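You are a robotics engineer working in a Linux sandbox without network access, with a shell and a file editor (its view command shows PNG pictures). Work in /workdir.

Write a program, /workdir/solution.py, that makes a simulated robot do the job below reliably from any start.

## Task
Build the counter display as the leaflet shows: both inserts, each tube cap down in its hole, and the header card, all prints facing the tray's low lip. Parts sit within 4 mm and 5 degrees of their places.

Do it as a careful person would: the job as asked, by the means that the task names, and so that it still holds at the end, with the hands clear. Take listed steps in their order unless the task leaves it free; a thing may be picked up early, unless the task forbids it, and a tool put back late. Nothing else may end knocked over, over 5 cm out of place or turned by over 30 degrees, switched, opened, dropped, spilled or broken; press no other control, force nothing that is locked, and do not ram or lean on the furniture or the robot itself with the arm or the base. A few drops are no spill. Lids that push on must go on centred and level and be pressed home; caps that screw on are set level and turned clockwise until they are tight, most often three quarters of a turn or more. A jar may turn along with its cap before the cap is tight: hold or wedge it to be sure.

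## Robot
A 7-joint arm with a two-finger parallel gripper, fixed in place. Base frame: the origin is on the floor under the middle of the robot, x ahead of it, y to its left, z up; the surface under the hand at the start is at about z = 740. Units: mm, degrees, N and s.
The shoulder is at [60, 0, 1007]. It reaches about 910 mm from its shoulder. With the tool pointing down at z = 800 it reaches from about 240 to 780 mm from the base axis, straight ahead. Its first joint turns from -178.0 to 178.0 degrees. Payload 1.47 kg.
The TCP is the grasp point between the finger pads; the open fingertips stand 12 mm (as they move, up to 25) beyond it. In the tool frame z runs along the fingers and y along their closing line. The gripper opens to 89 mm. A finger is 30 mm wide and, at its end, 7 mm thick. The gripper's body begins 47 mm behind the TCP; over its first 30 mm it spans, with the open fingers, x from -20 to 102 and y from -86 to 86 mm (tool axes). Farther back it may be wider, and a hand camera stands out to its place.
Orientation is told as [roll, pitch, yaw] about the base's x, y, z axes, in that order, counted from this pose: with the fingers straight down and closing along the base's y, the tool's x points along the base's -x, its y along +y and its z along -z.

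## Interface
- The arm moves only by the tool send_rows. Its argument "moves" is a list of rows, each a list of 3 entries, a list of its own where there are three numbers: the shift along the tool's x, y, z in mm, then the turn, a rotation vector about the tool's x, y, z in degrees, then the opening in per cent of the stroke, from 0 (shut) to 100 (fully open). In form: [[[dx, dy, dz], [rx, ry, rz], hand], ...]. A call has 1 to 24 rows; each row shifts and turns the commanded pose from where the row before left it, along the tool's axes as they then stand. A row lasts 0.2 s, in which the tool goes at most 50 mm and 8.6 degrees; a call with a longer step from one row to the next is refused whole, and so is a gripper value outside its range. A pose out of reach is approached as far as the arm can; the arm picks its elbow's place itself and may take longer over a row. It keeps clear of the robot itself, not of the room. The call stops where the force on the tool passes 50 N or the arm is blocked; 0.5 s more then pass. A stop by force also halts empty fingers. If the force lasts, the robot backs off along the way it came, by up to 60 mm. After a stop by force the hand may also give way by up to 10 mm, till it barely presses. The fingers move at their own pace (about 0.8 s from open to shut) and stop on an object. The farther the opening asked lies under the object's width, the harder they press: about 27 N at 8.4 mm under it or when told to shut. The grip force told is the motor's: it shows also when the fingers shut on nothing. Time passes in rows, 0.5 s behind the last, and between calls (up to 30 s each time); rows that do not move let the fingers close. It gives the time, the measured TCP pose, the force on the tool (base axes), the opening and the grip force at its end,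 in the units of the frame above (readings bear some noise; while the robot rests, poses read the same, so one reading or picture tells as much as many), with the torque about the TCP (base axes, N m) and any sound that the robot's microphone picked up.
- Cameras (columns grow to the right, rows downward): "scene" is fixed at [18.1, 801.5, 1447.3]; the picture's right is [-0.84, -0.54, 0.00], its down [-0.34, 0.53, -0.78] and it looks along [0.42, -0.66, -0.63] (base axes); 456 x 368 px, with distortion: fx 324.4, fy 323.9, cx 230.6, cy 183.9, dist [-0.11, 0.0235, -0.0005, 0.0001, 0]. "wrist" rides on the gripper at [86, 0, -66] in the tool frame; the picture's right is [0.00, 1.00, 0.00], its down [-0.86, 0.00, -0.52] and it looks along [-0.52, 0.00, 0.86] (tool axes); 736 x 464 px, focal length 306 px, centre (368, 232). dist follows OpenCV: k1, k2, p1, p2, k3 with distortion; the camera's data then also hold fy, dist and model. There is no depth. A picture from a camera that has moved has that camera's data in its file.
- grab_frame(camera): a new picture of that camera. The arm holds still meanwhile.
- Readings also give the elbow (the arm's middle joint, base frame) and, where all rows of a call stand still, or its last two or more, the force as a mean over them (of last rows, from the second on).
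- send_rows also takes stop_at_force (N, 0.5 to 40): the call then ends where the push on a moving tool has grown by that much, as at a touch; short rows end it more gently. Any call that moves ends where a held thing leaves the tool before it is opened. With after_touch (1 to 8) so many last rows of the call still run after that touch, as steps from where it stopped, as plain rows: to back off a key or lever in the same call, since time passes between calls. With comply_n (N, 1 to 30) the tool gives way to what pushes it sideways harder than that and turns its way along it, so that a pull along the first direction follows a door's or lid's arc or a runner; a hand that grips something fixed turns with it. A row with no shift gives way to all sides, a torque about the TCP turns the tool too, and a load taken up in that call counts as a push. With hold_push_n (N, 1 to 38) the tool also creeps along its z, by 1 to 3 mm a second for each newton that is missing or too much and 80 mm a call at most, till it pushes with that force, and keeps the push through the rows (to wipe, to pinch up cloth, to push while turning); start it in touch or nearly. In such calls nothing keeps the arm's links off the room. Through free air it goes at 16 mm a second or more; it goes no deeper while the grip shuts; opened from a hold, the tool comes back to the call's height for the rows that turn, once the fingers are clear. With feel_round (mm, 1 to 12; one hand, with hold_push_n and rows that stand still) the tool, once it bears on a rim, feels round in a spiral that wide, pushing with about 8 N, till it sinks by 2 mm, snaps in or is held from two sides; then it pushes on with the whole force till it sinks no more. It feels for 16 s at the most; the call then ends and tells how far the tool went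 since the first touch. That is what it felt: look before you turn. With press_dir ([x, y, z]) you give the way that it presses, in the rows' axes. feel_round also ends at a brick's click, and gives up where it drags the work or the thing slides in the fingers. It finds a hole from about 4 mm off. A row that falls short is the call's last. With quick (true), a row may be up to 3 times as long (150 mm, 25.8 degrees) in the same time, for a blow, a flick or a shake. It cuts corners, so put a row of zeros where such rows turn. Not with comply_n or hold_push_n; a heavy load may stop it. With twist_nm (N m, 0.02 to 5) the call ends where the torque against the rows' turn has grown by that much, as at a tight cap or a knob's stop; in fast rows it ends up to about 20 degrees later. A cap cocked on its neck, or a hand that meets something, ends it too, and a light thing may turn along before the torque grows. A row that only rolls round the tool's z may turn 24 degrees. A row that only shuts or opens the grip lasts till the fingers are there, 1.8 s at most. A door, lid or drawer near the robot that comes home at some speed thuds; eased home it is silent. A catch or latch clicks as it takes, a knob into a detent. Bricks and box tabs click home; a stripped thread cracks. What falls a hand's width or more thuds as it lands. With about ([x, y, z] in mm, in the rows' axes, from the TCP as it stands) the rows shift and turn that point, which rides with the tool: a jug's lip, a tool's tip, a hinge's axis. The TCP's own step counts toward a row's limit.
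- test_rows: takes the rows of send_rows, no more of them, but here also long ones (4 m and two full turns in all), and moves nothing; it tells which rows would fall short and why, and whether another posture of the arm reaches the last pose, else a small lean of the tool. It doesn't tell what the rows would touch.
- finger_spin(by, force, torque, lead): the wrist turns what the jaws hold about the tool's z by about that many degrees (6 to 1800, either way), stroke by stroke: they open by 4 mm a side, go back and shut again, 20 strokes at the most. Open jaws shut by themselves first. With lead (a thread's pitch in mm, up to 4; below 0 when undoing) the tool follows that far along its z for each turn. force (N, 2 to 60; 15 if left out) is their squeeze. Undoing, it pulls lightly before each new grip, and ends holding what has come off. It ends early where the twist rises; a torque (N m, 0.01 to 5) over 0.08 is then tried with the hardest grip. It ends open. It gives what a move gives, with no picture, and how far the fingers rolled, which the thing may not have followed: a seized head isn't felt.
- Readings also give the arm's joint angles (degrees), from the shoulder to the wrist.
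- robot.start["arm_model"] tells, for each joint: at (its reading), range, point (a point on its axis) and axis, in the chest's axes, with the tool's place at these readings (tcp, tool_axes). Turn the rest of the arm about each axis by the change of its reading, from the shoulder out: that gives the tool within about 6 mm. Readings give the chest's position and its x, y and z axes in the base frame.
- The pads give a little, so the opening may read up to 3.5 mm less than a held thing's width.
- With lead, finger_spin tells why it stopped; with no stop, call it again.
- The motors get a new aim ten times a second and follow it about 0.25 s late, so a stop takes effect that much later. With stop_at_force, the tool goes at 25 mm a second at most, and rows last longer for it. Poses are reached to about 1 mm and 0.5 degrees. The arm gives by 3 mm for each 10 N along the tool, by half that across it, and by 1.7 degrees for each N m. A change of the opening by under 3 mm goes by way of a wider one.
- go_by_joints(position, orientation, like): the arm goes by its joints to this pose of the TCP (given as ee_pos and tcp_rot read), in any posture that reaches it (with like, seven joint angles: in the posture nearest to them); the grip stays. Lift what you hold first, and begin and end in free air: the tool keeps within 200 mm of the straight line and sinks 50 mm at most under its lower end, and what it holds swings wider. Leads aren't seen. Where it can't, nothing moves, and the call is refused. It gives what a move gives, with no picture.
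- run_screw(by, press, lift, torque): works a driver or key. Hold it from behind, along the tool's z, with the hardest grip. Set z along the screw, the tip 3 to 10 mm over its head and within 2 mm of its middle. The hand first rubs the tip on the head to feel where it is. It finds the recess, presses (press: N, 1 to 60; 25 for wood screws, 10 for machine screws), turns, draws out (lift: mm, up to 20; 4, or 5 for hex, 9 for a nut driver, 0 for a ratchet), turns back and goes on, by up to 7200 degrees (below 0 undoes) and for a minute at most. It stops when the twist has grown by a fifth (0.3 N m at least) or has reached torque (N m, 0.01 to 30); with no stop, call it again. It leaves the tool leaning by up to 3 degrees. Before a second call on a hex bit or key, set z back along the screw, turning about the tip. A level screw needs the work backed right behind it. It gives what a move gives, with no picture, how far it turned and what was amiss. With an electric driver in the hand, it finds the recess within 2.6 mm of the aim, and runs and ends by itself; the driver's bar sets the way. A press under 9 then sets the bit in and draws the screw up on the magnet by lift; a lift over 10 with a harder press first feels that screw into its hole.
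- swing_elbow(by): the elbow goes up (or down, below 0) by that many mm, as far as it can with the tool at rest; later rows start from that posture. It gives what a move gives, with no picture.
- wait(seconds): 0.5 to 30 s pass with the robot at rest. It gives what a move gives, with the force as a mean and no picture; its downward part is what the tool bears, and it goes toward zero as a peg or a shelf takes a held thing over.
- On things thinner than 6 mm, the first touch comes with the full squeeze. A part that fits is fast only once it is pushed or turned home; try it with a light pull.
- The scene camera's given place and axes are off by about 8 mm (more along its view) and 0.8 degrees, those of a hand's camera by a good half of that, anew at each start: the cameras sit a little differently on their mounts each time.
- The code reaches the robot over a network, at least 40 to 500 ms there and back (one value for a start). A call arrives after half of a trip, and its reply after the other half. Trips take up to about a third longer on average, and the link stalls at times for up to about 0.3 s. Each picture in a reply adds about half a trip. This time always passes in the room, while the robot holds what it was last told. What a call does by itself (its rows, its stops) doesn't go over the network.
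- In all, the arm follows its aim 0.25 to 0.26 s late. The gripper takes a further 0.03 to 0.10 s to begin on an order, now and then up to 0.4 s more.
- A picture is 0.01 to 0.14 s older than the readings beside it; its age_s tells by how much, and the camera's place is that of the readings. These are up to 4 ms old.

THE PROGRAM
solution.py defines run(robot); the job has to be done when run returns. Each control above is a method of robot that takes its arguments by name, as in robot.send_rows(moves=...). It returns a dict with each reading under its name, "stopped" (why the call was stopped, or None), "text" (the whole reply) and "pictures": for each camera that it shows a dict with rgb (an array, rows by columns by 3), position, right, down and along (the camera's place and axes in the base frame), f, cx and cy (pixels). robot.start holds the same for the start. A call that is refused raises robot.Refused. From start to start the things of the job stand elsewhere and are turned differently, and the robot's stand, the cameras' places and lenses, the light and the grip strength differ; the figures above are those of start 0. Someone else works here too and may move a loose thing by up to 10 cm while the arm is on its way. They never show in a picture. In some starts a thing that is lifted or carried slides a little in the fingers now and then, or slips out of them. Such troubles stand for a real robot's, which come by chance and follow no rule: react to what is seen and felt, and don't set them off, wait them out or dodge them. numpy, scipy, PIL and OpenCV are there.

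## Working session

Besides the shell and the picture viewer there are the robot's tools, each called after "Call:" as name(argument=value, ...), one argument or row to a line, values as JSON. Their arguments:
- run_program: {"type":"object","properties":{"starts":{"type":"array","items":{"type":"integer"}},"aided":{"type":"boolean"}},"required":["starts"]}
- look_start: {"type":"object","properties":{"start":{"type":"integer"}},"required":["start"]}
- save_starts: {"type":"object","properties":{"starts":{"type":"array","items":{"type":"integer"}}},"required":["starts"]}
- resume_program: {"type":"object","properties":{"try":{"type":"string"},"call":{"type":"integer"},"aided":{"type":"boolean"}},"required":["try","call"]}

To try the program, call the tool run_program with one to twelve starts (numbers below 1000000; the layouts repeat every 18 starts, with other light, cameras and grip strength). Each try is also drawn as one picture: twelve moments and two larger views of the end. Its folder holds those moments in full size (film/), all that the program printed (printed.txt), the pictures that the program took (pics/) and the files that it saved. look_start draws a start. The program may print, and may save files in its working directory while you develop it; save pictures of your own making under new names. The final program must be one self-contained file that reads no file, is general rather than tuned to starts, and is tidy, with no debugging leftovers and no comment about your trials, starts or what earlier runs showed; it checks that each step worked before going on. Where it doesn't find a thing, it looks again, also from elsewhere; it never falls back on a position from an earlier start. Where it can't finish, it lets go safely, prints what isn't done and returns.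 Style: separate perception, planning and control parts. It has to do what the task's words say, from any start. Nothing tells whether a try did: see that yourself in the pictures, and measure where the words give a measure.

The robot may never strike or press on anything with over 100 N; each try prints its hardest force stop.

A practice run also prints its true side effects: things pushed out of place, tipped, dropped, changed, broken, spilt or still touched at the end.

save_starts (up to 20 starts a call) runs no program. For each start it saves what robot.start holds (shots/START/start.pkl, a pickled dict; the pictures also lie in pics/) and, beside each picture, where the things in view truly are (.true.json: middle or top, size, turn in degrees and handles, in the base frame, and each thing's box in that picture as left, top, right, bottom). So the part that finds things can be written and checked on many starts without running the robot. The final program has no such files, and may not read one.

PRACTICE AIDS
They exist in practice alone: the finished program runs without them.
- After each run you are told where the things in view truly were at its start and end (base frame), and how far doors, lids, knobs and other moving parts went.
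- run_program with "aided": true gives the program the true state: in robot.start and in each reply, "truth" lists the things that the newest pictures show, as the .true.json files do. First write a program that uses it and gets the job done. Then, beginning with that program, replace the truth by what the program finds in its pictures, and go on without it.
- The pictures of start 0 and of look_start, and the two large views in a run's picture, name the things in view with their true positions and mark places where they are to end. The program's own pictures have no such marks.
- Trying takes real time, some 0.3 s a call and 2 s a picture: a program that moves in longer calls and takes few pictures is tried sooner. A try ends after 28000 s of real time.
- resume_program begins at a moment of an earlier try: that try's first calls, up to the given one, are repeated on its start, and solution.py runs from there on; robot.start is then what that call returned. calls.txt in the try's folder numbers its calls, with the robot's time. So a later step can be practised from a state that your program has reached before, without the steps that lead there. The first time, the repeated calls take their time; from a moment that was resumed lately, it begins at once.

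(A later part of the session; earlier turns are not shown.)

View /workdir/view/b.png

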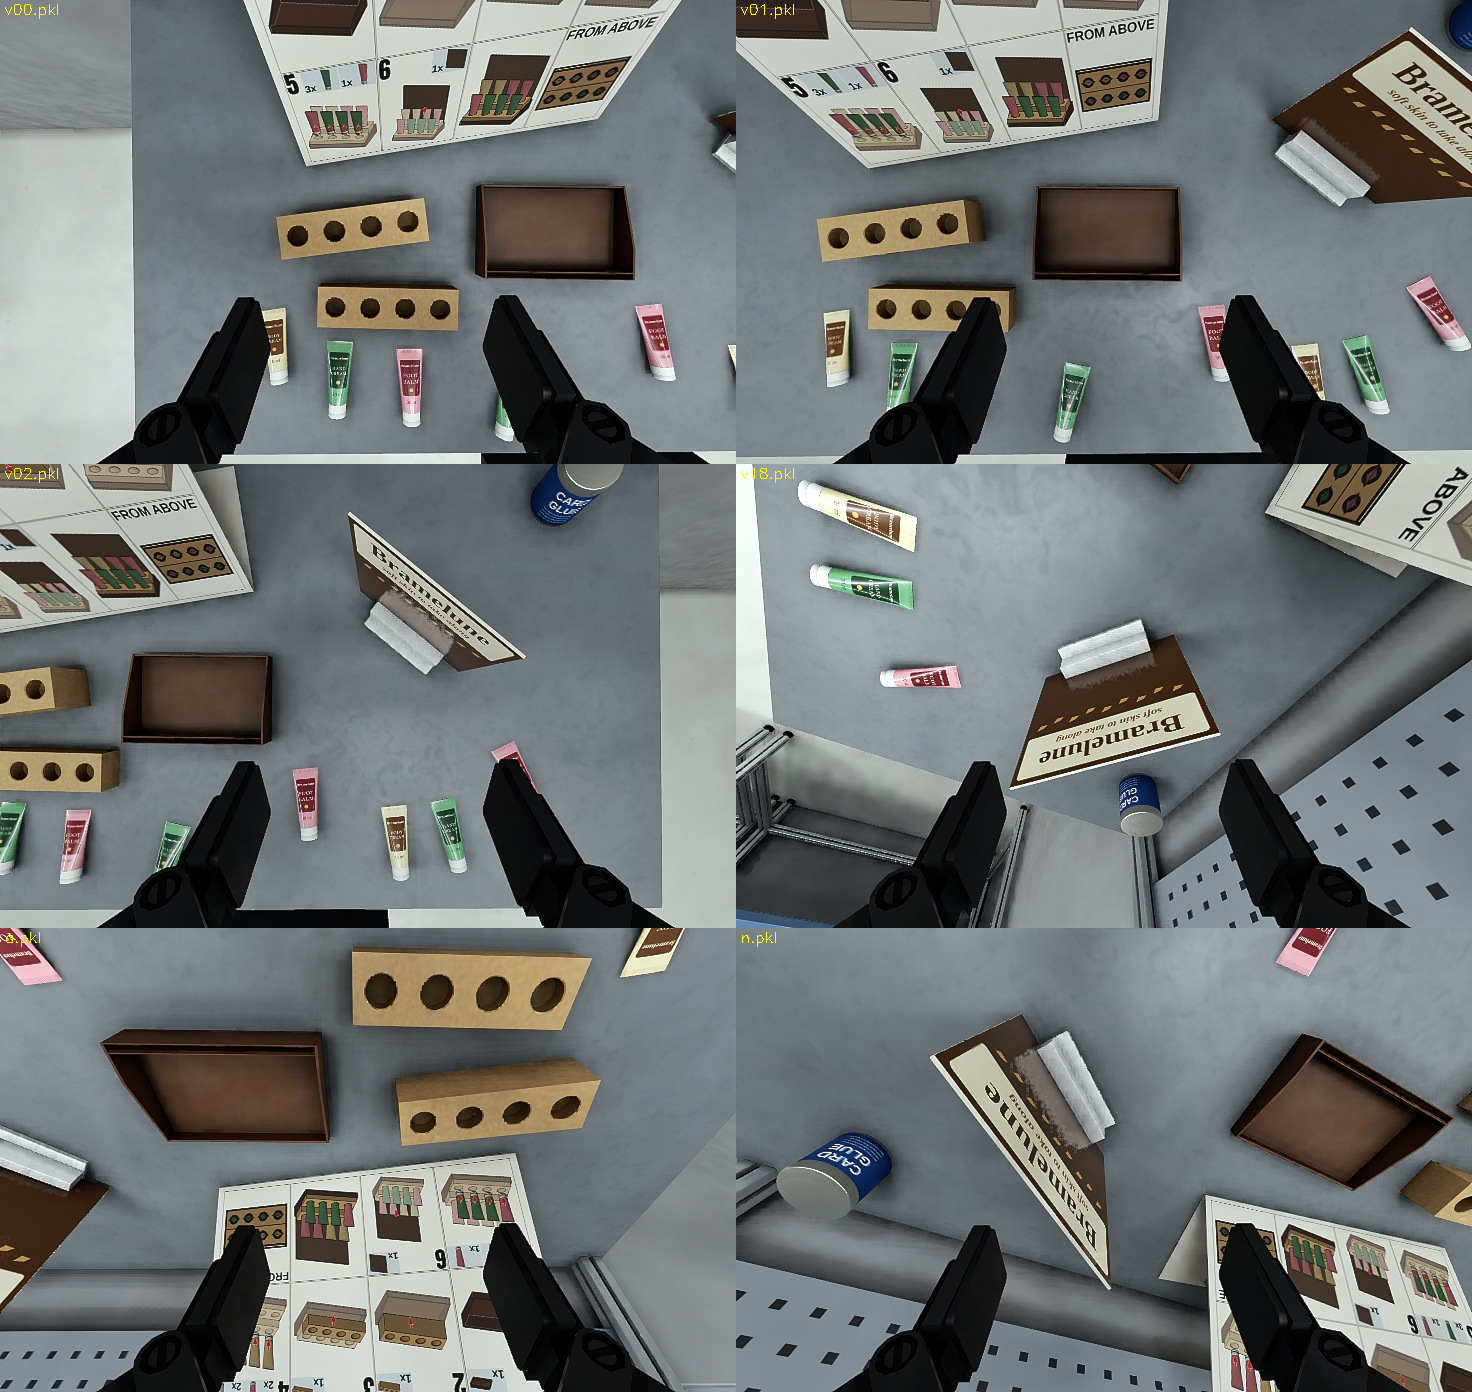

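```bash
cd /workdir; ls; ls dev; wc -l dev/*.py; cat dev/base.py dev/kin.py dev/arm2.py
```

```text
dev
pics
runs
shots
solution.py
start0
view
arm2.py
base.py
cal005.pkl
col.py
crop.py
fk0.py
geo.py
kin.py
leaf.py
meas.py
mont.py
sheet.py
t.py
   41 dev/arm2.py
   40 dev/base.py
   33 dev/col.py
   22 dev/crop.py
   16 dev/fk0.py
   83 dev/geo.py
   42 dev/kin.py
   24 dev/leaf.py
   32 dev/meas.py
   16 dev/mont.py
   16 dev/sheet.py
    5 dev/t.py
  370 total
import numpy as np, cv2, pickle, json
from scipy.spatial.transform import Rotation as Rot
R0=np.diag([-1.,1.,-1.])
def rpy2R(r): return Rot.from_euler('xyz',r,degrees=True).as_matrix()@R0
def R2rpy(R): return Rot.from_matrix(R@R0.T).as_euler('xyz',degrees=True)
class Arm:
    def __init__(s,robot):
        s.r=robot; s.last=robot.start; s.hand=100.; s.n=0
    @property
    def p(s): return np.array(s.last['ee_pos'],float)
    @property
    def R(s): return rpy2R(s.last['tcp_rot'])
    def rows(s,p0,Ra,p1,Rb,step=45,turn=8,hand=None):
        hand=s.hand if hand is None else hand
        rv=Rot.from_matrix(Ra.T@Rb).as_rotvec(degrees=True)
        n=int(max(1,np.ceil(np.linalg.norm(p1-p0)/step),np.ceil(np.linalg.norm(rv)/turn)))
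        out=[];R=Ra
        for i in range(n):
            out.append([(R.T@(p1-p0)/n).tolist(),(rv/n).tolist(),hand])
            R=R@Rot.from_rotvec(rv/n,degrees=True).as_matrix()
        return out
    def move(s,p,R=None,step=45,turn=8,**kw):
        R=s.R if R is None else R; p=np.array(p,float)
        rows=s.rows(s.p,s.R,p,R,step,turn)
        for i in range(0,len(rows),24):
            s.last=s.r.send_rows(moves=rows[i:i+24],**kw)
            if s.last['stopped']: break
        print('move',np.round(p,1),np.round(R2rpy(R),1),'->',s.last['ee_pos'],s.last['tcp_rot'],s.last['stopped'],'F',s.last['wrist_force'],'w',s.last['width'],'q',s.last['joint angles'])
        return s.last
    def grip(s,mm):
        s.hand=float(np.clip(mm/89*100,0,100))
        s.last=s.r.send_rows(moves=[[[0,0,0],[0,0,0],s.hand]])
        print('grip',mm,s.last['width'],s.last['grip_force'],s.last['ee_pos'],s.last['wrist_force'])
    def snap(s,name,cam='wrist'):
        r=s.r.grab_frame(camera=cam)
        pickle.dump({'pic':r['pictures'][cam],'truth':r.get('truth'),'ee':s.last['ee_pos'],'rot':s.last['tcp_rot'],'width':s.last['width']},open(name+'.pkl','wb'))
        return r
def things(r):
    t=r['truth']
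    return t['things'] if isinstance(t,dict) else t
AX=np.array([[0,0,1],[0,1,0],[0,0,1],[0,1,0],[0,0,1],[0,1,0],[0,0,1]],float)
PT=np.array([[60,0,0],[60,0,0],[60,0,293],[112.5,0,293],[35,0,635.5],[35,0,635.5],[-41,0,732.5]])+[0,0,1007.]
TCP0=np.array([-41,0,882.3+1007]); RT0=np.diag([-1.,-1,1])
def fk(q):
    R=np.eye(3);t=np.zeros(3);P=[];A=[]
    for i in range(7):
        P.append(R@PT[i]+t);A.append(R@AX[i])
        c,s=np.cos(np.radians(q[i])),np.sin(np.radians(q[i]))
        E=np.array([[c,-s,0],[s,c,0],[0,0,1]]) if i%2==0 else np.array([[c,0,s],[0,1,0],[-s,0,c]])
        t=R@(PT[i]-E@PT[i])+t;R=R@E
    return R@TCP0+t,R@RT0,np.array(P),np.array(A)
def ik(p,R,q0,it=60):
    q=np.array(q0,float)
    for k in range(it):
        p1,R1,P,A=fk(q)
        e=np.r_[(p-p1)/300,Rot.from_matrix(R@R1.T).as_rotvec()]
        J=np.vstack([np.cross(A,p1-P).T/300,A.T])
        J=np.vstack([J,[0,0,1,0,0,0,0]]);e=np.r_[e,-np.radians(q[2])]
        if np.abs(e).max()<1e-5: break
        d=np.linalg.solve(J.T@J+1e-4*np.eye(7),J.T@e)
        q+=np.degrees(d*min(1,0.4/np.abs(d).max()))
    return q,np.abs(e).max()<1e-3
def postures(p,R):
    """all elbow-up solutions with joint 3 at zero"""
    q7=np.radians(np.arange(-176,176.1,1.))
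    c,s=np.cos(q7)[:,None],np.sin(q7)[:,None]
    u=-(c*R[:,0]-s*R[:,1]); n=-(s*R[:,0]+c*R[:,1]); z=R[:,2]
    W=p-246.8*z+76*u-[60,0,1007]
    q1=np.arctan2(W[:,1],W[:,0]);r=np.hypot(W[:,0],W[:,1]);D=np.hypot(r,W[:,2])
    a,b=np.hypot(52.5,293),np.hypot(77.5,342.5);oa,ob=np.arctan2(52.5,293),np.arctan2(77.5,342.5)
    with np.errstate(invalid='ignore'):
        bend=np.arccos((D*D-a*a-b*b)/(2*a*b))
    q4=bend+oa+ob
    q2=np.arctan2(r,W[:,2])-np.arctan2(b*np.sin(bend),a+b*np.cos(bend))-oa
    e=q2+q4; f=np.stack([np.sin(e)*np.cos(q1),np.sin(e)*np.sin(q1),np.cos(e)],1)
    y=np.stack([-np.sin(q1),np.cos(q1),0*q1],1); x=np.cross(y,f)
    q5=np.arctan2(-(n*x).sum(1),(n*y).sum(1)); q6=np.arctan2(-(u*f).sum(1),f@z)
    g=(f*n).sum(1); Q=np.degrees(np.stack([q1,q2,0*q1,q4,q5,q6,q7],1))
    out=[]
    for i in np.nonzero(g[:-1]*g[1:]<=0)[0]:
        t=g[i]/(g[i]-g[i+1]); out.append(Q[i]+t*((Q[i+1]-Q[i]+180)%360-180))
    return out
def hand(yaw,tilt=0.):
    """yaw: azimuth of tool x (camera side); tilt>0 swings the fingers away from the camera side"""
    return Rot.from_euler('z',yaw,degrees=True).as_matrix()@Rot.from_euler('y',tilt,degrees=True).as_matrix()@np.diag([1.,-1,-1])
def wrap(a): return (a+180)%360-180
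def solve(p,R):
    az=np.degrees(np.arctan2(p[1],p[0]-60)); yaw=np.degrees(np.arctan2(-R[0,1],R[1,1]))+180
    q,ok=ik(np.array(p,float),R,[az,10,0,100,0,70,wrap(az-yaw)])
    return q,ok
class Arm2(Arm):
    def __init__(s,r):
        super().__init__(r); s.cp=s.p; s.cR=s.R; s.log=[]; s.verbose=True
    def rep(s,tag):
        e=s.p-s.cp; er=Rot.from_matrix(s.R@s.cR.T).as_rotvec(degrees=True)
        q=s.last['joint angles']
        if s.verbose: print(tag,s.last['time_s'],np.round(s.cp),'err',np.round(e,1),np.round(er,1),s.last['stopped'] or '','q',np.round(q).astype(int),'F',s.last['wrist_force'],'w',s.last['width'],s.last['grip_force'])
        s.log.append((tag,s.cp,s.cR,s.p,s.R,q))
    def go(s,p,R=None,**kw):
        R=s.cR if R is None else R
        p=np.array(p,float); rows=s.rows(s.cp,s.cR,p,R,kw.pop('step',45))
        for i in range(0,len(rows),24): s.last=s.r.send_rows(moves=rows[i:i+24],**kw)
        s.cp,s.cR=p,R; s.rep('go')
        if s.last['stopped']: s.cp=s.p
    def still(s,n=2):
        s.last=s.r.send_rows(moves=[[[0,0,0],[0,0,0],s.hand]]*n); s.rep('  still')
    def joints(s,p,R,like=None):
        p=np.array(p,float)
        if like is None:
            like,ok=solve(p,R)
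            if not ok or abs(like[6])>172 or like[3]<28: print('no ik',p,like); return False
        s.last=s.r.go_by_joints(position=p.tolist(),orientation=R2rpy(R).tolist(),like=[float(v) for v in like])
        s.cp,s.cR=p,R; s.rep('joints'); return True
def tip(w): return 12+np.sqrt(55**2-(35.465-(88.6-w)/2)**2)-42.04
def Rz(a): return Rot.from_euler('z',a,degrees=True).as_matrix()
def best_yaw(p,yaws):
    az=np.degrees(np.arctan2(p[1],p[0]-60)); return min(yaws,key=lambda y:abs(wrap(az-y)))
def show(a,name,cam='scene'):
    r=a.snap('t%02d'%a.n,cam); a.n+=1
    L=[t for t in things(r) if name in t['name']]
    L.sort(key=lambda t:np.linalg.norm(np.array(t['centre'])-a.p))
    for t in L[:1]: print('     TRUTH',t['name'],t['centre'],t['yaw'],t['tilt'])
    return L[0] if L else None
```

```bash
cd /workdir; cat dev/geo.py; cat dev/mont.py; cat solution.py | tail -120
```

```text
import numpy as np, cv2, pickle, glob, sys
from scipy.spatial.transform import Rotation as Rot
from scipy.optimize import least_squares
np.set_printoptions(precision=2,suppress=True,linewidth=160)
class V:
    def __init__(s,f):
        d=pickle.load(open(f,'rb'));p=d['pic'];s.d=d;s.rgb=p['rgb'];s.f=p['f'];s.c=np.array([p['cx'],p['cy']])
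        M=np.array([p['right'],p['down'],p['along']]).T;u,_,vt=np.linalg.svd(M);s.R=u@vt;s.p=np.array(p['position'],float)
        s.im=cv2.GaussianBlur(s.rgb.astype(np.float32),(0,0),0.6);s.name=f
    def cam(s,he): return s.p+s.R@he[:3], s.R@Rot.from_rotvec(he[3:6],degrees=True).as_matrix()
    def proj(s,X,he):
        p,R=s.cam(he);Y=(X-p)@R
        return Y[...,:2]/Y[...,2:]*s.f*(1+(he[6] if len(he)>6 else 0))+s.c-0.5
    def sample(s,u): return cv2.remap(s.im,u[...,0].astype(np.float32),u[...,1].astype(np.float32),cv2.INTER_LINEAR,borderValue=(0,0,0))
def place(X,q): return X@Rot.from_euler('z',q[2],degrees=True).as_matrix().T+[q[0],q[1],0]
def box(L,W,z0,z1): return np.array([[x*L/2,y*W/2,z] for x in(-1,1) for y in(-1,1) for z in(z0,z1)])
def hull_pts(v,he,Vw,step=5):
    u=v.proj(Vw,he);h=cv2.convexHull(u.astype(np.float32),returnPoints=False)[:,0];c=u[h].mean(0)
    I=[];J=[];T=[];N=[]
    for i,j in zip(h,np.roll(h,-1)):
        d=u[j]-u[i];l=np.linalg.norm(d)
        if l<6 or l>3000: continue
        n=np.array([d[1],-d[0]])/l;n*=np.sign(n@(u[i]-c))
        t=np.linspace(3/l,1-3/l,max(1,int(l/step)))
        I+=[i]*len(t);J+=[j]*len(t);T+=list(t);N+=[n]*len(t)
    return np.array(I),np.array(J),np.array(T)[:,None],np.array(N)
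def chroma(c): return (c[...,0]-c[...,2])/(c.sum(-1)/3+15)
def search(v,u,n,k,mode):
    t=np.arange(-k-1,k+1.01,.25);P=v.sample(u[:,None]+n[:,None]*t[None,:,None])
    g=np.linalg.norm(P[:,8:]-P[:,:-8],axis=2)
    ins=v.sample(u[:,None]+n[:,None]*(t[None,4:-4,None]-2.5));out=v.sample(u[:,None]+n[:,None]*(t[None,4:-4,None]+2.5))
    if mode=='sil': ok=(chroma(ins)>chroma(out)+.12)&(out.sum(-1)>120)&(np.abs(chroma(out))<.3)
    else: ok=(out.sum(-1)>ins.sum(-1)*1.15)&(chroma(out)>.25)&(ins.sum(-1)>15)
    g2=g*ok;b=g2.argmax(1);r=np.arange(len(u));good=(g2[r,b]>15)&(b>0)&(b<g.shape[1]-1)
    b=np.clip(b,1,g.shape[1]-2);den=g[r,b-1]-2*g[r,b]+g[r,b+1]
    good&=(g[r,b]>=g[r,b-1])&(g[r,b]>=g[r,b+1])
    off=t[4:-4][b]+.25*.5*(g[r,b-1]-g[r,b+1])/np.minimum(den,-1e-6)
    good&=(u[:,0]>8)&(u[:,0]<728)&(u[:,1]>8)&(u[:,1]<456)
    return u+n*off[:,None],good
names=['L','W','Ht','Hl','pitch','r','TL','TW','Hb','Hf','ys','z0']
def models(g):
    L,W,Ht,Hl,pitch,r,TL,TW,Hb,Hf,ys,z0=g
    a=np.linspace(0,2*np.pi,20,endpoint=False)
    hol=lambda H:np.array([[(k-1.5)*pitch+r*np.cos(t),r*np.sin(t),z0+H] for k in range(4) for t in a])
    tray=np.array([[s*TL/2,y,z0+z] for s in(-1,1) for y,z in[(-TW/2,0),(TW/2,0),(TW/2,Hb),(ys,Hb),(-TW/2,Hf)]])
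    return [(tray,None),(box(L,W,z0,z0+Ht),hol(Ht)),(box(L,W,z0,z0+Hl),hol(Hl))]
def fit(run,free_f=False):
    vs=[V(f) for f in sorted(glob.glob(run+'/v*.pkl'))][:16]
    T=vs[0].d['truth']+vs[1].d['truth']
    tq=[[t for t in T if n in t['name']][0] for n in('tray','tall','low')]
    x=np.r_[np.zeros(7),np.ravel([[t['centre'][0],t['centre'][1],t['yaw']] for t in tq]),[189,55,54,32,45,14,198,127,38,20,0,740]]
    x0=x.copy()
    for it,k in enumerate([14,10,7,5,3,2,2,2]):
        he=x[:7];M=models(x[16:]);obs=[]
        for vi,v in enumerate(vs):
            for o,(Vx,H) in enumerate(M):
                q=x[7+3*o:10+3*o];Vw=place(Vx,q);p,R=v.cam(he)
                if ((Vw-p)@R[:,2]).min()<60: continue
                I,J,t,N=hull_pts(v,he,Vw)
                tg,good=search(v,v.proj(Vw[I]*(1-t)+Vw[J]*t,he),N,k,'sil')
                if good.sum()>10: obs.append((vi,o,0,I[good],J[good],t[good],N[good],tg[good]))
                if H is not None and it>1:
                    u=v.proj(place(H,q),he).reshape(4,20,2);d=np.roll(u,-1,1)-np.roll(u,1,1);N=np.stack([d[...,1],-d[...,0]],-1);N/=np.linalg.norm(N,axis=-1,keepdims=True)
                    N*=np.sign((N*(u-u.mean(1,keepdims=True))).sum(-1,keepdims=True));N=N.reshape(-1,2)
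                    tg,good=search(v,u.reshape(-1,2),N,k,'hole');I=np.nonzero(good)[0]
                    if good.sum()>10: obs.append((vi,o,1,I,I,np.zeros((len(I),1)),N[good],tg[good]))
        def res(x,split=False):
            M=models(x[16:]);W=[[place(m,x[7+3*o:10+3*o]) if m is not None else None for m in M[o]] for o in range(3)];r=[]
            for vi,o,kind,I,J,t,N,tg in obs:
                A=W[o][kind];r.append(((vs[vi].proj(A[I]*(1-t)+A[J]*t,x[:7])-tg)*N).sum(1))
            if split: return r
            return np.concatenate(r+[(x[16:]-x0[16:])*(10 if it<3 else .02),x[6:7]*(1 if free_f and it>3 else 1e5)])
        x=least_squares(res,x,loss='cauchy',f_scale=max(.4,k/5),max_nfev=8,x_scale='jac').x
    r=res(x,True)
    print(run,'he',x[:6],'df',x[6]*100,'%');print(' pose err',x[7:16]-x0[7:16]);print(' ',{n:round(float(a),2) for n,a in zip(names,x[16:])})
    print('  med abs',np.median(np.abs(np.concatenate(r))),len(np.concatenate(r)),np.array([np.median(np.abs(np.concatenate([a for a,o in zip(r,obs) if o[0]==vi]+[[0]]))) for vi in range(len(vs))]))
    return vs,x
if __name__=='__main__':
    out={}
    for s in (0,5,16):
        vs,x=fit(f'runs/005_start{s}'); out[s]=x
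        fit(f'runs/005_start{s}',True)
    pickle.dump(out,open('dev/cal005.pkl','wb'))
import sys,cv2,numpy as np,pickle
# usage: mont.py out cols scale rot files...
out,cols,sc,rot=sys.argv[1],int(sys.argv[2]),float(sys.argv[3]),int(sys.argv[4])
ims=[]
for f in sys.argv[5:]:
    if f.endswith('.pkl'):
        d=pickle.load(open(f,'rb')); im=np.ascontiguousarray(d['pic']['rgb'][:,:,::-1])
    else: im=cv2.imread(f)
    if rot: im=np.ascontiguousarray(im[::-1,::-1])
    im=cv2.resize(im,None,fx=sc,fy=sc,interpolation=cv2.INTER_CUBIC if sc>1 else cv2.INTER_AREA)
    cv2.putText(im,f.split('/')[-1],(4,14),0,0.5,(0,255,255),1)
    ims.append(im)
H=max(i.shape[0] for i in ims);W=max(i.shape[1] for i in ims)
ims=[cv2.copyMakeBorder(i,0,H-i.shape[0],0,W-i.shape[1],0) for i in ims]
while len(ims)%cols: ims.append(np.zeros_like(ims[0]))
cv2.imwrite(out,np.vstack([np.hstack(ims[i:i+cols]) for i in range(0,len(ims),cols)]))
PT=np.array([[60,0,0],[60,0,0],[60,0,293],[112.5,0,293],[35,0,635.5],[35,0,635.5],[-41,0,732.5]])+[0,0,1007.]
TCP0=np.array([-41,0,882.3+1007]); RT0=np.diag([-1.,-1,1])
def fk(q):
    R=np.eye(3);t=np.zeros(3);P=[];A=[]
    for i in range(7):
        P.append(R@PT[i]+t);A.append(R@AX[i])
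        c,s=np.cos(np.radians(q[i])),np.sin(np.radians(q[i]))
        E=np.array([[c,-s,0],[s,c,0],[0,0,1]]) if i%2==0 else np.array([[c,0,s],[0,1,0],[-s,0,c]])
        t=R@(PT[i]-E@PT[i])+t;R=R@E
    return R@TCP0+t,R@RT0,np.array(P),np.array(A)
def ik(p,R,q0,it=60):
    q=np.array(q0,float)
    for k in range(it):
        p1,R1,P,A=fk(q)
        e=np.r_[(p-p1)/300,Rot.from_matrix(R@R1.T).as_rotvec()]
        J=np.vstack([np.cross(A,p1-P).T/300,A.T])
        J=np.vstack([J,[0,0,1,0,0,0,0]]);e=np.r_[e,-np.radians(q[2])]
        if np.abs(e).max()<1e-5: break
        d=np.linalg.solve(J.T@J+1e-4*np.eye(7),J.T@e)
        q+=np.degrees(d*min(1,0.4/np.abs(d).max()))
    return q,np.abs(e).max()<1e-3
def postures(p,R):
    """all elbow-up solutions with joint 3 at zero"""
    q7=np.radians(np.arange(-176,176.1,1.))
    c,s=np.cos(q7)[:,None],np.sin(q7)[:,None]
    u=-(c*R[:,0]-s*R[:,1]); n=-(s*R[:,0]+c*R[:,1]); z=R[:,2]
    W=p-246.8*z+76*u-[60,0,1007]
    q1=np.arctan2(W[:,1],W[:,0]);r=np.hypot(W[:,0],W[:,1]);D=np.hypot(r,W[:,2])
    a,b=np.hypot(52.5,293),np.hypot(77.5,342.5);oa,ob=np.arctan2(52.5,293),np.arctan2(77.5,342.5)
    with np.errstate(invalid='ignore'):
        bend=np.arccos((D*D-a*a-b*b)/(2*a*b))
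    q4=bend+oa+ob
    q2=np.arctan2(r,W[:,2])-np.arctan2(b*np.sin(bend),a+b*np.cos(bend))-oa
    e=q2+q4; f=np.stack([np.sin(e)*np.cos(q1),np.sin(e)*np.sin(q1),np.cos(e)],1)
    y=np.stack([-np.sin(q1),np.cos(q1),0*q1],1); x=np.cross(y,f)
    q5=np.arctan2(-(n*x).sum(1),(n*y).sum(1)); q6=np.arctan2(-(u*f).sum(1),f@z)
    g=(f*n).sum(1); Q=np.degrees(np.stack([q1,q2,0*q1,q4,q5,q6,q7],1))
    out=[]
    for i in np.nonzero(g[:-1]*g[1:]<=0)[0]:
        t=g[i]/(g[i]-g[i+1]); out.append(Q[i]+t*((Q[i+1]-Q[i]+180)%360-180))
    return out
def hand(yaw,tilt=0.):
    """yaw: azimuth of tool x (camera side); tilt>0 swings the fingers away from the camera side"""
    return Rot.from_euler('z',yaw,degrees=True).as_matrix()@Rot.from_euler('y',tilt,degrees=True).as_matrix()@np.diag([1.,-1,-1])
def wrap(a): return (a+180)%360-180
def solve(p,R):
    az=np.degrees(np.arctan2(p[1],p[0]-60)); yaw=np.degrees(np.arctan2(-R[0,1],R[1,1]))+180
    q,ok=ik(np.array(p,float),R,[az,10,0,100,0,70,wrap(az-yaw)])
    return q,ok
class Arm2(Arm):
    def __init__(s,r):
        super().__init__(r); s.cp=s.p; s.cR=s.R; s.log=[]; s.verbose=True
    def rep(s,tag):
        e=s.p-s.cp; er=Rot.from_matrix(s.R@s.cR.T).as_rotvec(degrees=True)
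        q=s.last['joint angles']
        if s.verbose: print(tag,s.last['time_s'],np.round(s.cp),'err',np.round(e,1),np.round(er,1),s.last['stopped'] or '','q',np.round(q).astype(int),'F',s.last['wrist_force'],'w',s.last['width'],s.last['grip_force'])
        s.log.append((tag,s.cp,s.cR,s.p,s.R,q))
    def go(s,p,R=None,**kw):
        R=s.cR if R is None else R
        p=np.array(p,float); rows=s.rows(s.cp,s.cR,p,R,kw.pop('step',45))
        for i in range(0,len(rows),24): s.last=s.r.send_rows(moves=rows[i:i+24],**kw)
        s.cp,s.cR=p,R; s.rep('go')
        if s.last['stopped']: s.cp=s.p
    def still(s,n=2):
        s.last=s.r.send_rows(moves=[[[0,0,0],[0,0,0],s.hand]]*n); s.rep('  still')
    def joints(s,p,R,like=None):
        p=np.array(p,float)
        if like is None:
            like,ok=solve(p,R)
            if not ok or abs(like[6])>172 or like[3]<28: print('no ik',p,like); return False
        s.last=s.r.go_by_joints(position=p.tolist(),orientation=R2rpy(R).tolist(),like=[float(v) for v in like])
        s.cp,s.cR=p,R; s.rep('joints'); return True
def tip(w): return 12+np.sqrt(55**2-(35.465-(88.6-w)/2)**2)-42.04
def Rz(a): return Rot.from_euler('z',a,degrees=True).as_matrix()
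def best_yaw(p,yaws):
    az=np.degrees(np.arctan2(p[1],p[0]-60)); return min(yaws,key=lambda y:abs(wrap(az-y)))
def show(a,name,cam='scene'):
    r=a.snap('t%02d'%a.n,cam); a.n+=1
    L=[t for t in things(r) if name in t['name']]
    L.sort(key=lambda t:np.linalg.norm(np.array(t['centre'])-a.p))
    for t in L[:1]: print('     TRUTH',t['name'],t['centre'],t['yaw'],t['tilt'])
    return L[0] if L else None
def pick(p,R):
    S=[q for q in postures(np.array(p,float),R) if q[5]>0 and abs(q[4])<150]; return S[0]
def run(robot):
    a=Arm2(robot)
    def J(p,R=None):
        R=a.cR if R is None else R
        try: a.joints(p,R,pick(p,R))
        except robot.Refused as e: print('REFUSED',p,e); a.go(p,R)
    T=things(robot.start)
    g=lambda n:[t for t in T if n in t['name']][0]
    a.go(a.p+[0,0,1100-a.p[2]])
    J([420,100,1080],hand(0))
    tp=np.array([526.3,144.7,740]); ty=88.9
    for name,H,y,depth,zrel,c in (('tall',54,24,13,0.5,[532,418]),('low',32,-32.3,7,30.5,[425,373])):
        t=g(name); c=np.array([*c,760.]); yaw=best_yaw(c,[t['yaw'],t['yaw']+180])
        a.grip(72); z=740+H-depth+tip(55)
        J([c[0],c[1],900],hand(yaw)); J([c[0],c[1],z]); a.grip(46); a.go([c[0],c[1],z+90]); show(a,name,'wrist')
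        d=tp+Rz(ty)@[0,y,0]; yaw=best_yaw(d,[ty,ty+180])
        J([d[0],d[1],z+80],hand(yaw)); J([d[0],d[1],z+41]); show(a,name,'wrist')
        a.go([d[0],d[1],z+3+zrel],step=4,stop_at_force=4); show(a,name,'wrist'); a.grip(59); a.go([d[0],d[1],900]); show(a,name,'wrist'); show(a,'tray','wrist')
    for k,(c,yw,t1,dep) in enumerate((([309,340],-90,30,7),([321,442],-92,30,18),([288,200],-103,22,35))):
        az=yw+90; ax=Rz(az)@[np.cos(np.radians(8)),0,-np.sin(np.radians(8))]
        cen=np.array([*c,748.]); R=hand(az,t1)
        corner=cen+ax*2; corner[2]=741.5
        p=corner-R@[15,0,tip(31)]
        a.grip(48); J(p+[0,0,80],R); show(a,'tube','wrist'); J(p+[0,0,6]);a.go(p,step=3,stop_at_force=4); a.grip(20); t=show(a,'tube','wrist')
        a.go(p+[0,0,100])
        Rt=np.array([Rz(az)@[0,-1,0],np.cross(ax,Rz(az)@[0,-1,0]),ax]).T
        cap=cen-50*ax; Rrel=Rt.T@R; prel=Rt.T@(p-cap)
        spot=np.array([470,460,740.]); best=None
        Rs=Rz(20); R2=Rs@Rrel; p2=spot+Rs@prel
        J(p2+[0,0,80],R2); show(a,'tube','wrist'); a.go(p2+[0,0,8]); a.go(p2-[0,0,4],step=2,stop_at_force=3); show(a,'tube')
        a.grip(55); a.go(a.cp-R2[:,2]*50+[0,0,30]); a.go(a.cp+[0,0,100]); t=show(a,'tube','wrist')
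        c=np.array(t['centre'],float); yaw=best_yaw(c,[t['yaw'],t['yaw']+180]); a.grip(35)
        J([c[0],c[1],900],hand(yaw)); show(a,'tube','wrist'); z=840-dep+24.5; J([c[0],c[1],z]); a.grip(0); show(a,'tube','wrist'); a.go([c[0],c[1],z+140]); show(a,'tube','wrist')
        d=tp+Rz(ty)@[(k-1.5)*47,24,0]; yaw2=ty
        J([d[0],d[1],z+140],hand(yaw2)); J([d[0],d[1],z+60]); show(a,'tube','wrist'); a.go([d[0],d[1],z+20],step=2,stop_at_force=3); show(a,'tube','wrist'); a.grip(25); a.go([d[0],d[1],980]); show(a,'tube','wrist')
        J([400,300,1000],hand(0))
```

View /workdir/start0/pics/000_scene.png

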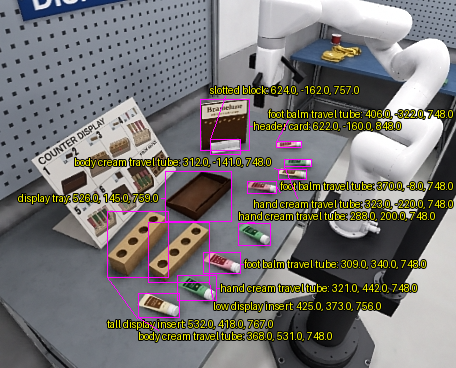

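```bash
cd /workdir; ls shots/0 shots/0/pics; python3 - <<'E'
import json,glob
for s in range(18):
    T={}
    for f in glob.glob(f'shots/{s}/pics/*.true.json'):
        d=json.load(open(f)); d=d['things'] if isinstance(d,dict) else d
        for t in d: T[(t['name'],tuple(t.get('centre',t.get('top'))))]=t
    print(s,end=': ')
    for k,t in sorted(T.items()):
        print(t['name'].replace('travel tube','').replace('display ','')[:10],[int(v) for v in k[1][:2]],int(t['yaw']),end='; ')
    print()
print(json.dumps(d[0]))
E
python3 dev/mont.py view/m.png 2 1 0 runs/005_start0/v0[0-3].pkl
```

```text
shots/0:
pics
start.pkl

shots/0/pics:
000_scene.json
000_scene.png
000_scene.true.json
000_wrist.json
000_wrist.png
000_wrist.true.json
0: body cream [312, -141] -85; body cream [368, 531] -82; tray [526, 145] 89; foot balm  [309, 340] -90; foot balm  [370, -8] -85; foot balm  [406, -322] -64; hand cream [288, 200] -103; hand cream [321, 442] -92; hand cream [323, -220] -78; header car [622, -160] -130; low insert [425, 373] -92; slotted bl [624, -162] -130; tall inser [532, 418] 97; 
1: body cream [445, 466] -97; body cream [534, -137] -81; tray [490, 58] -180; foot balm  [463, 342] -87; foot balm  [521, -57] -85; foot balm  [563, -285] -90; hand cream [443, -231] -119; hand cream [456, 261] -63; hand cream [587, 295] -128; header car [776, -182] -109; low insert [650, 477] -45; tall inser [679, 194] -177; 
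2: body cream [434, -193] -97; body cream [543, 479] -89; tray [635, 79] 100; foot balm  [437, 269] -92; foot balm  [440, -358] -120; foot balm  [441, -76] -103; hand cream [458, 150] -60; hand cream [464, 331] -91; hand cream [482, -265] -97; header car [594, -248] -99; low insert [606, 310] -74; tall inser [730, 349] 101; 
3: body cream [446, 608] -98; body cream [496, -30] -84; tray [622, 218] -79; foot balm  [431, 430] -105; foot balm  [472, -212] -100; foot balm  [500, 48] -103; hand cream [429, 507] -76; hand cream [434, 312] -61; hand cream [442, -111] -72; header car [753, -16] -101; low insert [572, 551] 73; tall inser [712, 468] -69; 
4: body cream [353, 565] -103; body cream [484, -3] -77; tray [552, 208] 101; foot balm  [334, 58] -100; foot balm  [378, 375] -94; foot balm  [431, -253] -79; hand cream [349, 228] -74; hand cream [362, 470] -94; hand cream [444, -94] -115; header car [614, -45] -85; low insert [485, 445] -91; tall inser [565, 435] -92; 
5: body cream [366, -88] -85; body cream [369, 535] -96; tray [498, 141] -28; foot balm  [361, -9] -95; foot balm  [363, 383] -87; foot balm  [427, -285] -108; hand cream [338, 295] -110; hand cream [345, 464] -104; hand cream [352, -198] -92; header car [494, -116] -90; low insert [476, 383] -96; slotted bl [497, -116] -90; tall inser [578, 474] -84; 
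6: body cream [346, -87] -99; body cream [432, 573] -88; tray [559, 149] -112; foot balm  [318, 378] -97; foot balm  [326, 96] -121; foot balm  [348, -266] -90; hand cream [317, 218] -105; hand cream [322, 469] -77; hand cream [359, -182] -92; header car [464, -135] -90; low insert [464, 401] -105; slotted bl [467, -135] -90; tall inser [601, 387] 115; 
7: body cream [405, 515] -86; body cream [434, -144] -82; tray [526, 82] 164; foot balm  [404, -64] -96; foot balm  [424, 338] -84; foot balm  [431, -293] -89; hand cream [412, 424] -87; hand cream [414, -231] -92; hand cream [444, 235] -90; header car [716, -153] -91; low insert [554, 538] 98; tall inser [601, 305] -88; 
8: body cream [554, -135] -97; body cream [571, 477] -106; tray [660, 84] 88; foot balm  [504, -318] -116; foot balm  [506, 339] -94; foot balm  [516, 63] -91; hand cream [508, 213] -118; hand cream [509, 400] -92; hand cream [592, -217] -60; header car [717, -153] -83; low insert [650, 321] 99; tall inser [740, 408] 88; 
9: body cream [400, 599] -97; body cream [424, -33] -78; tray [516, 209] 21; foot balm  [400, 425] -91; foot balm  [447, 65] -85; foot balm  [461, -209] -100; hand cream [430, 348] -92; hand cream [448, 523] -98; hand cream [472, -130] -89; header car [617, -57] -101; low insert [563, 567] -83; tall inser [664, 458] -99; 
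10: body cream [479, -91] -100; body cream [491, 563] -91; tray [614, 148] 176; foot balm  [494, 372] -96; foot balm  [613, -287] -59; foot balm  [628, 1] -89; hand cream [503, 478] -103; hand cream [533, 304] -97; hand cream [565, -201] -91; header car [730, -160] -103; low insert [635, 501] -92; tall inser [745, 378] 93; 
11: body cream [512, -186] -87; body cream [562, 483] -96; tray [699, 79] 91; foot balm  [471, 281] -81; foot balm  [510, -112] -78; foot balm  [553, -349] -64; hand cream [474, 385] -111; hand cream [482, -260] -105; hand cream [544, 108] -83; header car [631, -195] -97; low insert [588, 328] -94; tall inser [679, 330] -84; 
12: body cream [429, 410] -95; body cream [476, -183] -73; tray [603, 43] -163; foot balm  [429, 291] -88; foot balm  [444, -82] -89; foot balm  [566, -398] -102; hand cream [459, 350] -92; hand cream [519, 183] -91; hand cream [576, -313] -112; header car [733, -268] -77; low insert [573, 337] -86; tall inser [668, 349] -90; 
13: body cream [514, 525] -88; body cream [517, -86] -102; tray [624, 129] 3; foot balm  [510, -282] -66; foot balm  [526, 372] -91; foot balm  [573, 17] -83; hand cream [511, 450] -83; hand cream [519, -180] -96; hand cream [573, 242] -80; header car [697, -146] -129; low insert [635, 450] -94; slotted bl [699, -147] -129; tall inser [742, 459] -89; 
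14: body cream [439, -46] -91; body cream [491, 629] -103; tray [599, 227] 177; foot balm  [432, 424] -93; foot balm  [479, 83] -50; foot balm  [499, -254] -111; hand cream [387, 504] -106; hand cream [395, 225] -97; hand cream [466, -148] -120; header car [633, -45] -91; low insert [544, 454] -94; tall inser [662, 442] -102; 
15: body cream [456, 365] -84; body cream [468, -233] -102; tray [560, 5] -5; foot balm  [441, 229] -98; foot balm  [585, -397] -100; foot balm  [585, -107] -87; hand cream [446, -334] -134; hand cream [446, 296] -97; hand cream [585, 170] -61; header car [737, -214] -91; low insert [605, 349] -83; slotted bl [740, -214] -91; tall inser [742, 263] 81; 
16: body cream [432, -179] -83; body cream [440, 425] -66; tray [678, -25] 3; foot balm  [432, 282] -86; foot balm  [473, -45] -46; foot balm  [547, -367] -60; hand cream [460, 350] -92; hand cream [562, -163] -117; hand cream [563, 91] -74; header car [684, -212] -73; low insert [573, 308] -83; slotted bl [687, -211] -73; tall inser [671, 322] -98; 
17: body cream [437, 436] -83; body cream [456, -178] -95; tray [532, 38] -10; foot balm  [429, -104] -86; foot balm  [438, -346] -101; foot balm  [553, 284] -87; hand cream [432, 318] -80; hand cream [571, -288] -113; hand cream [572, 208] -87; header car [722, -269] -55; low insert [749, 72] 103; slotted bl [724, -267] -55; tall inser [703, 347] -111; 
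{"name": "display tray", "centre": [532.0, 38.0, 759.0], "size": [198.0, 127.0, 38.0], "yaw": -10.0, "tilt": 0, "foot_top_z": [740.0, 778.0], "box": [215, 179, 288, 227]}
```

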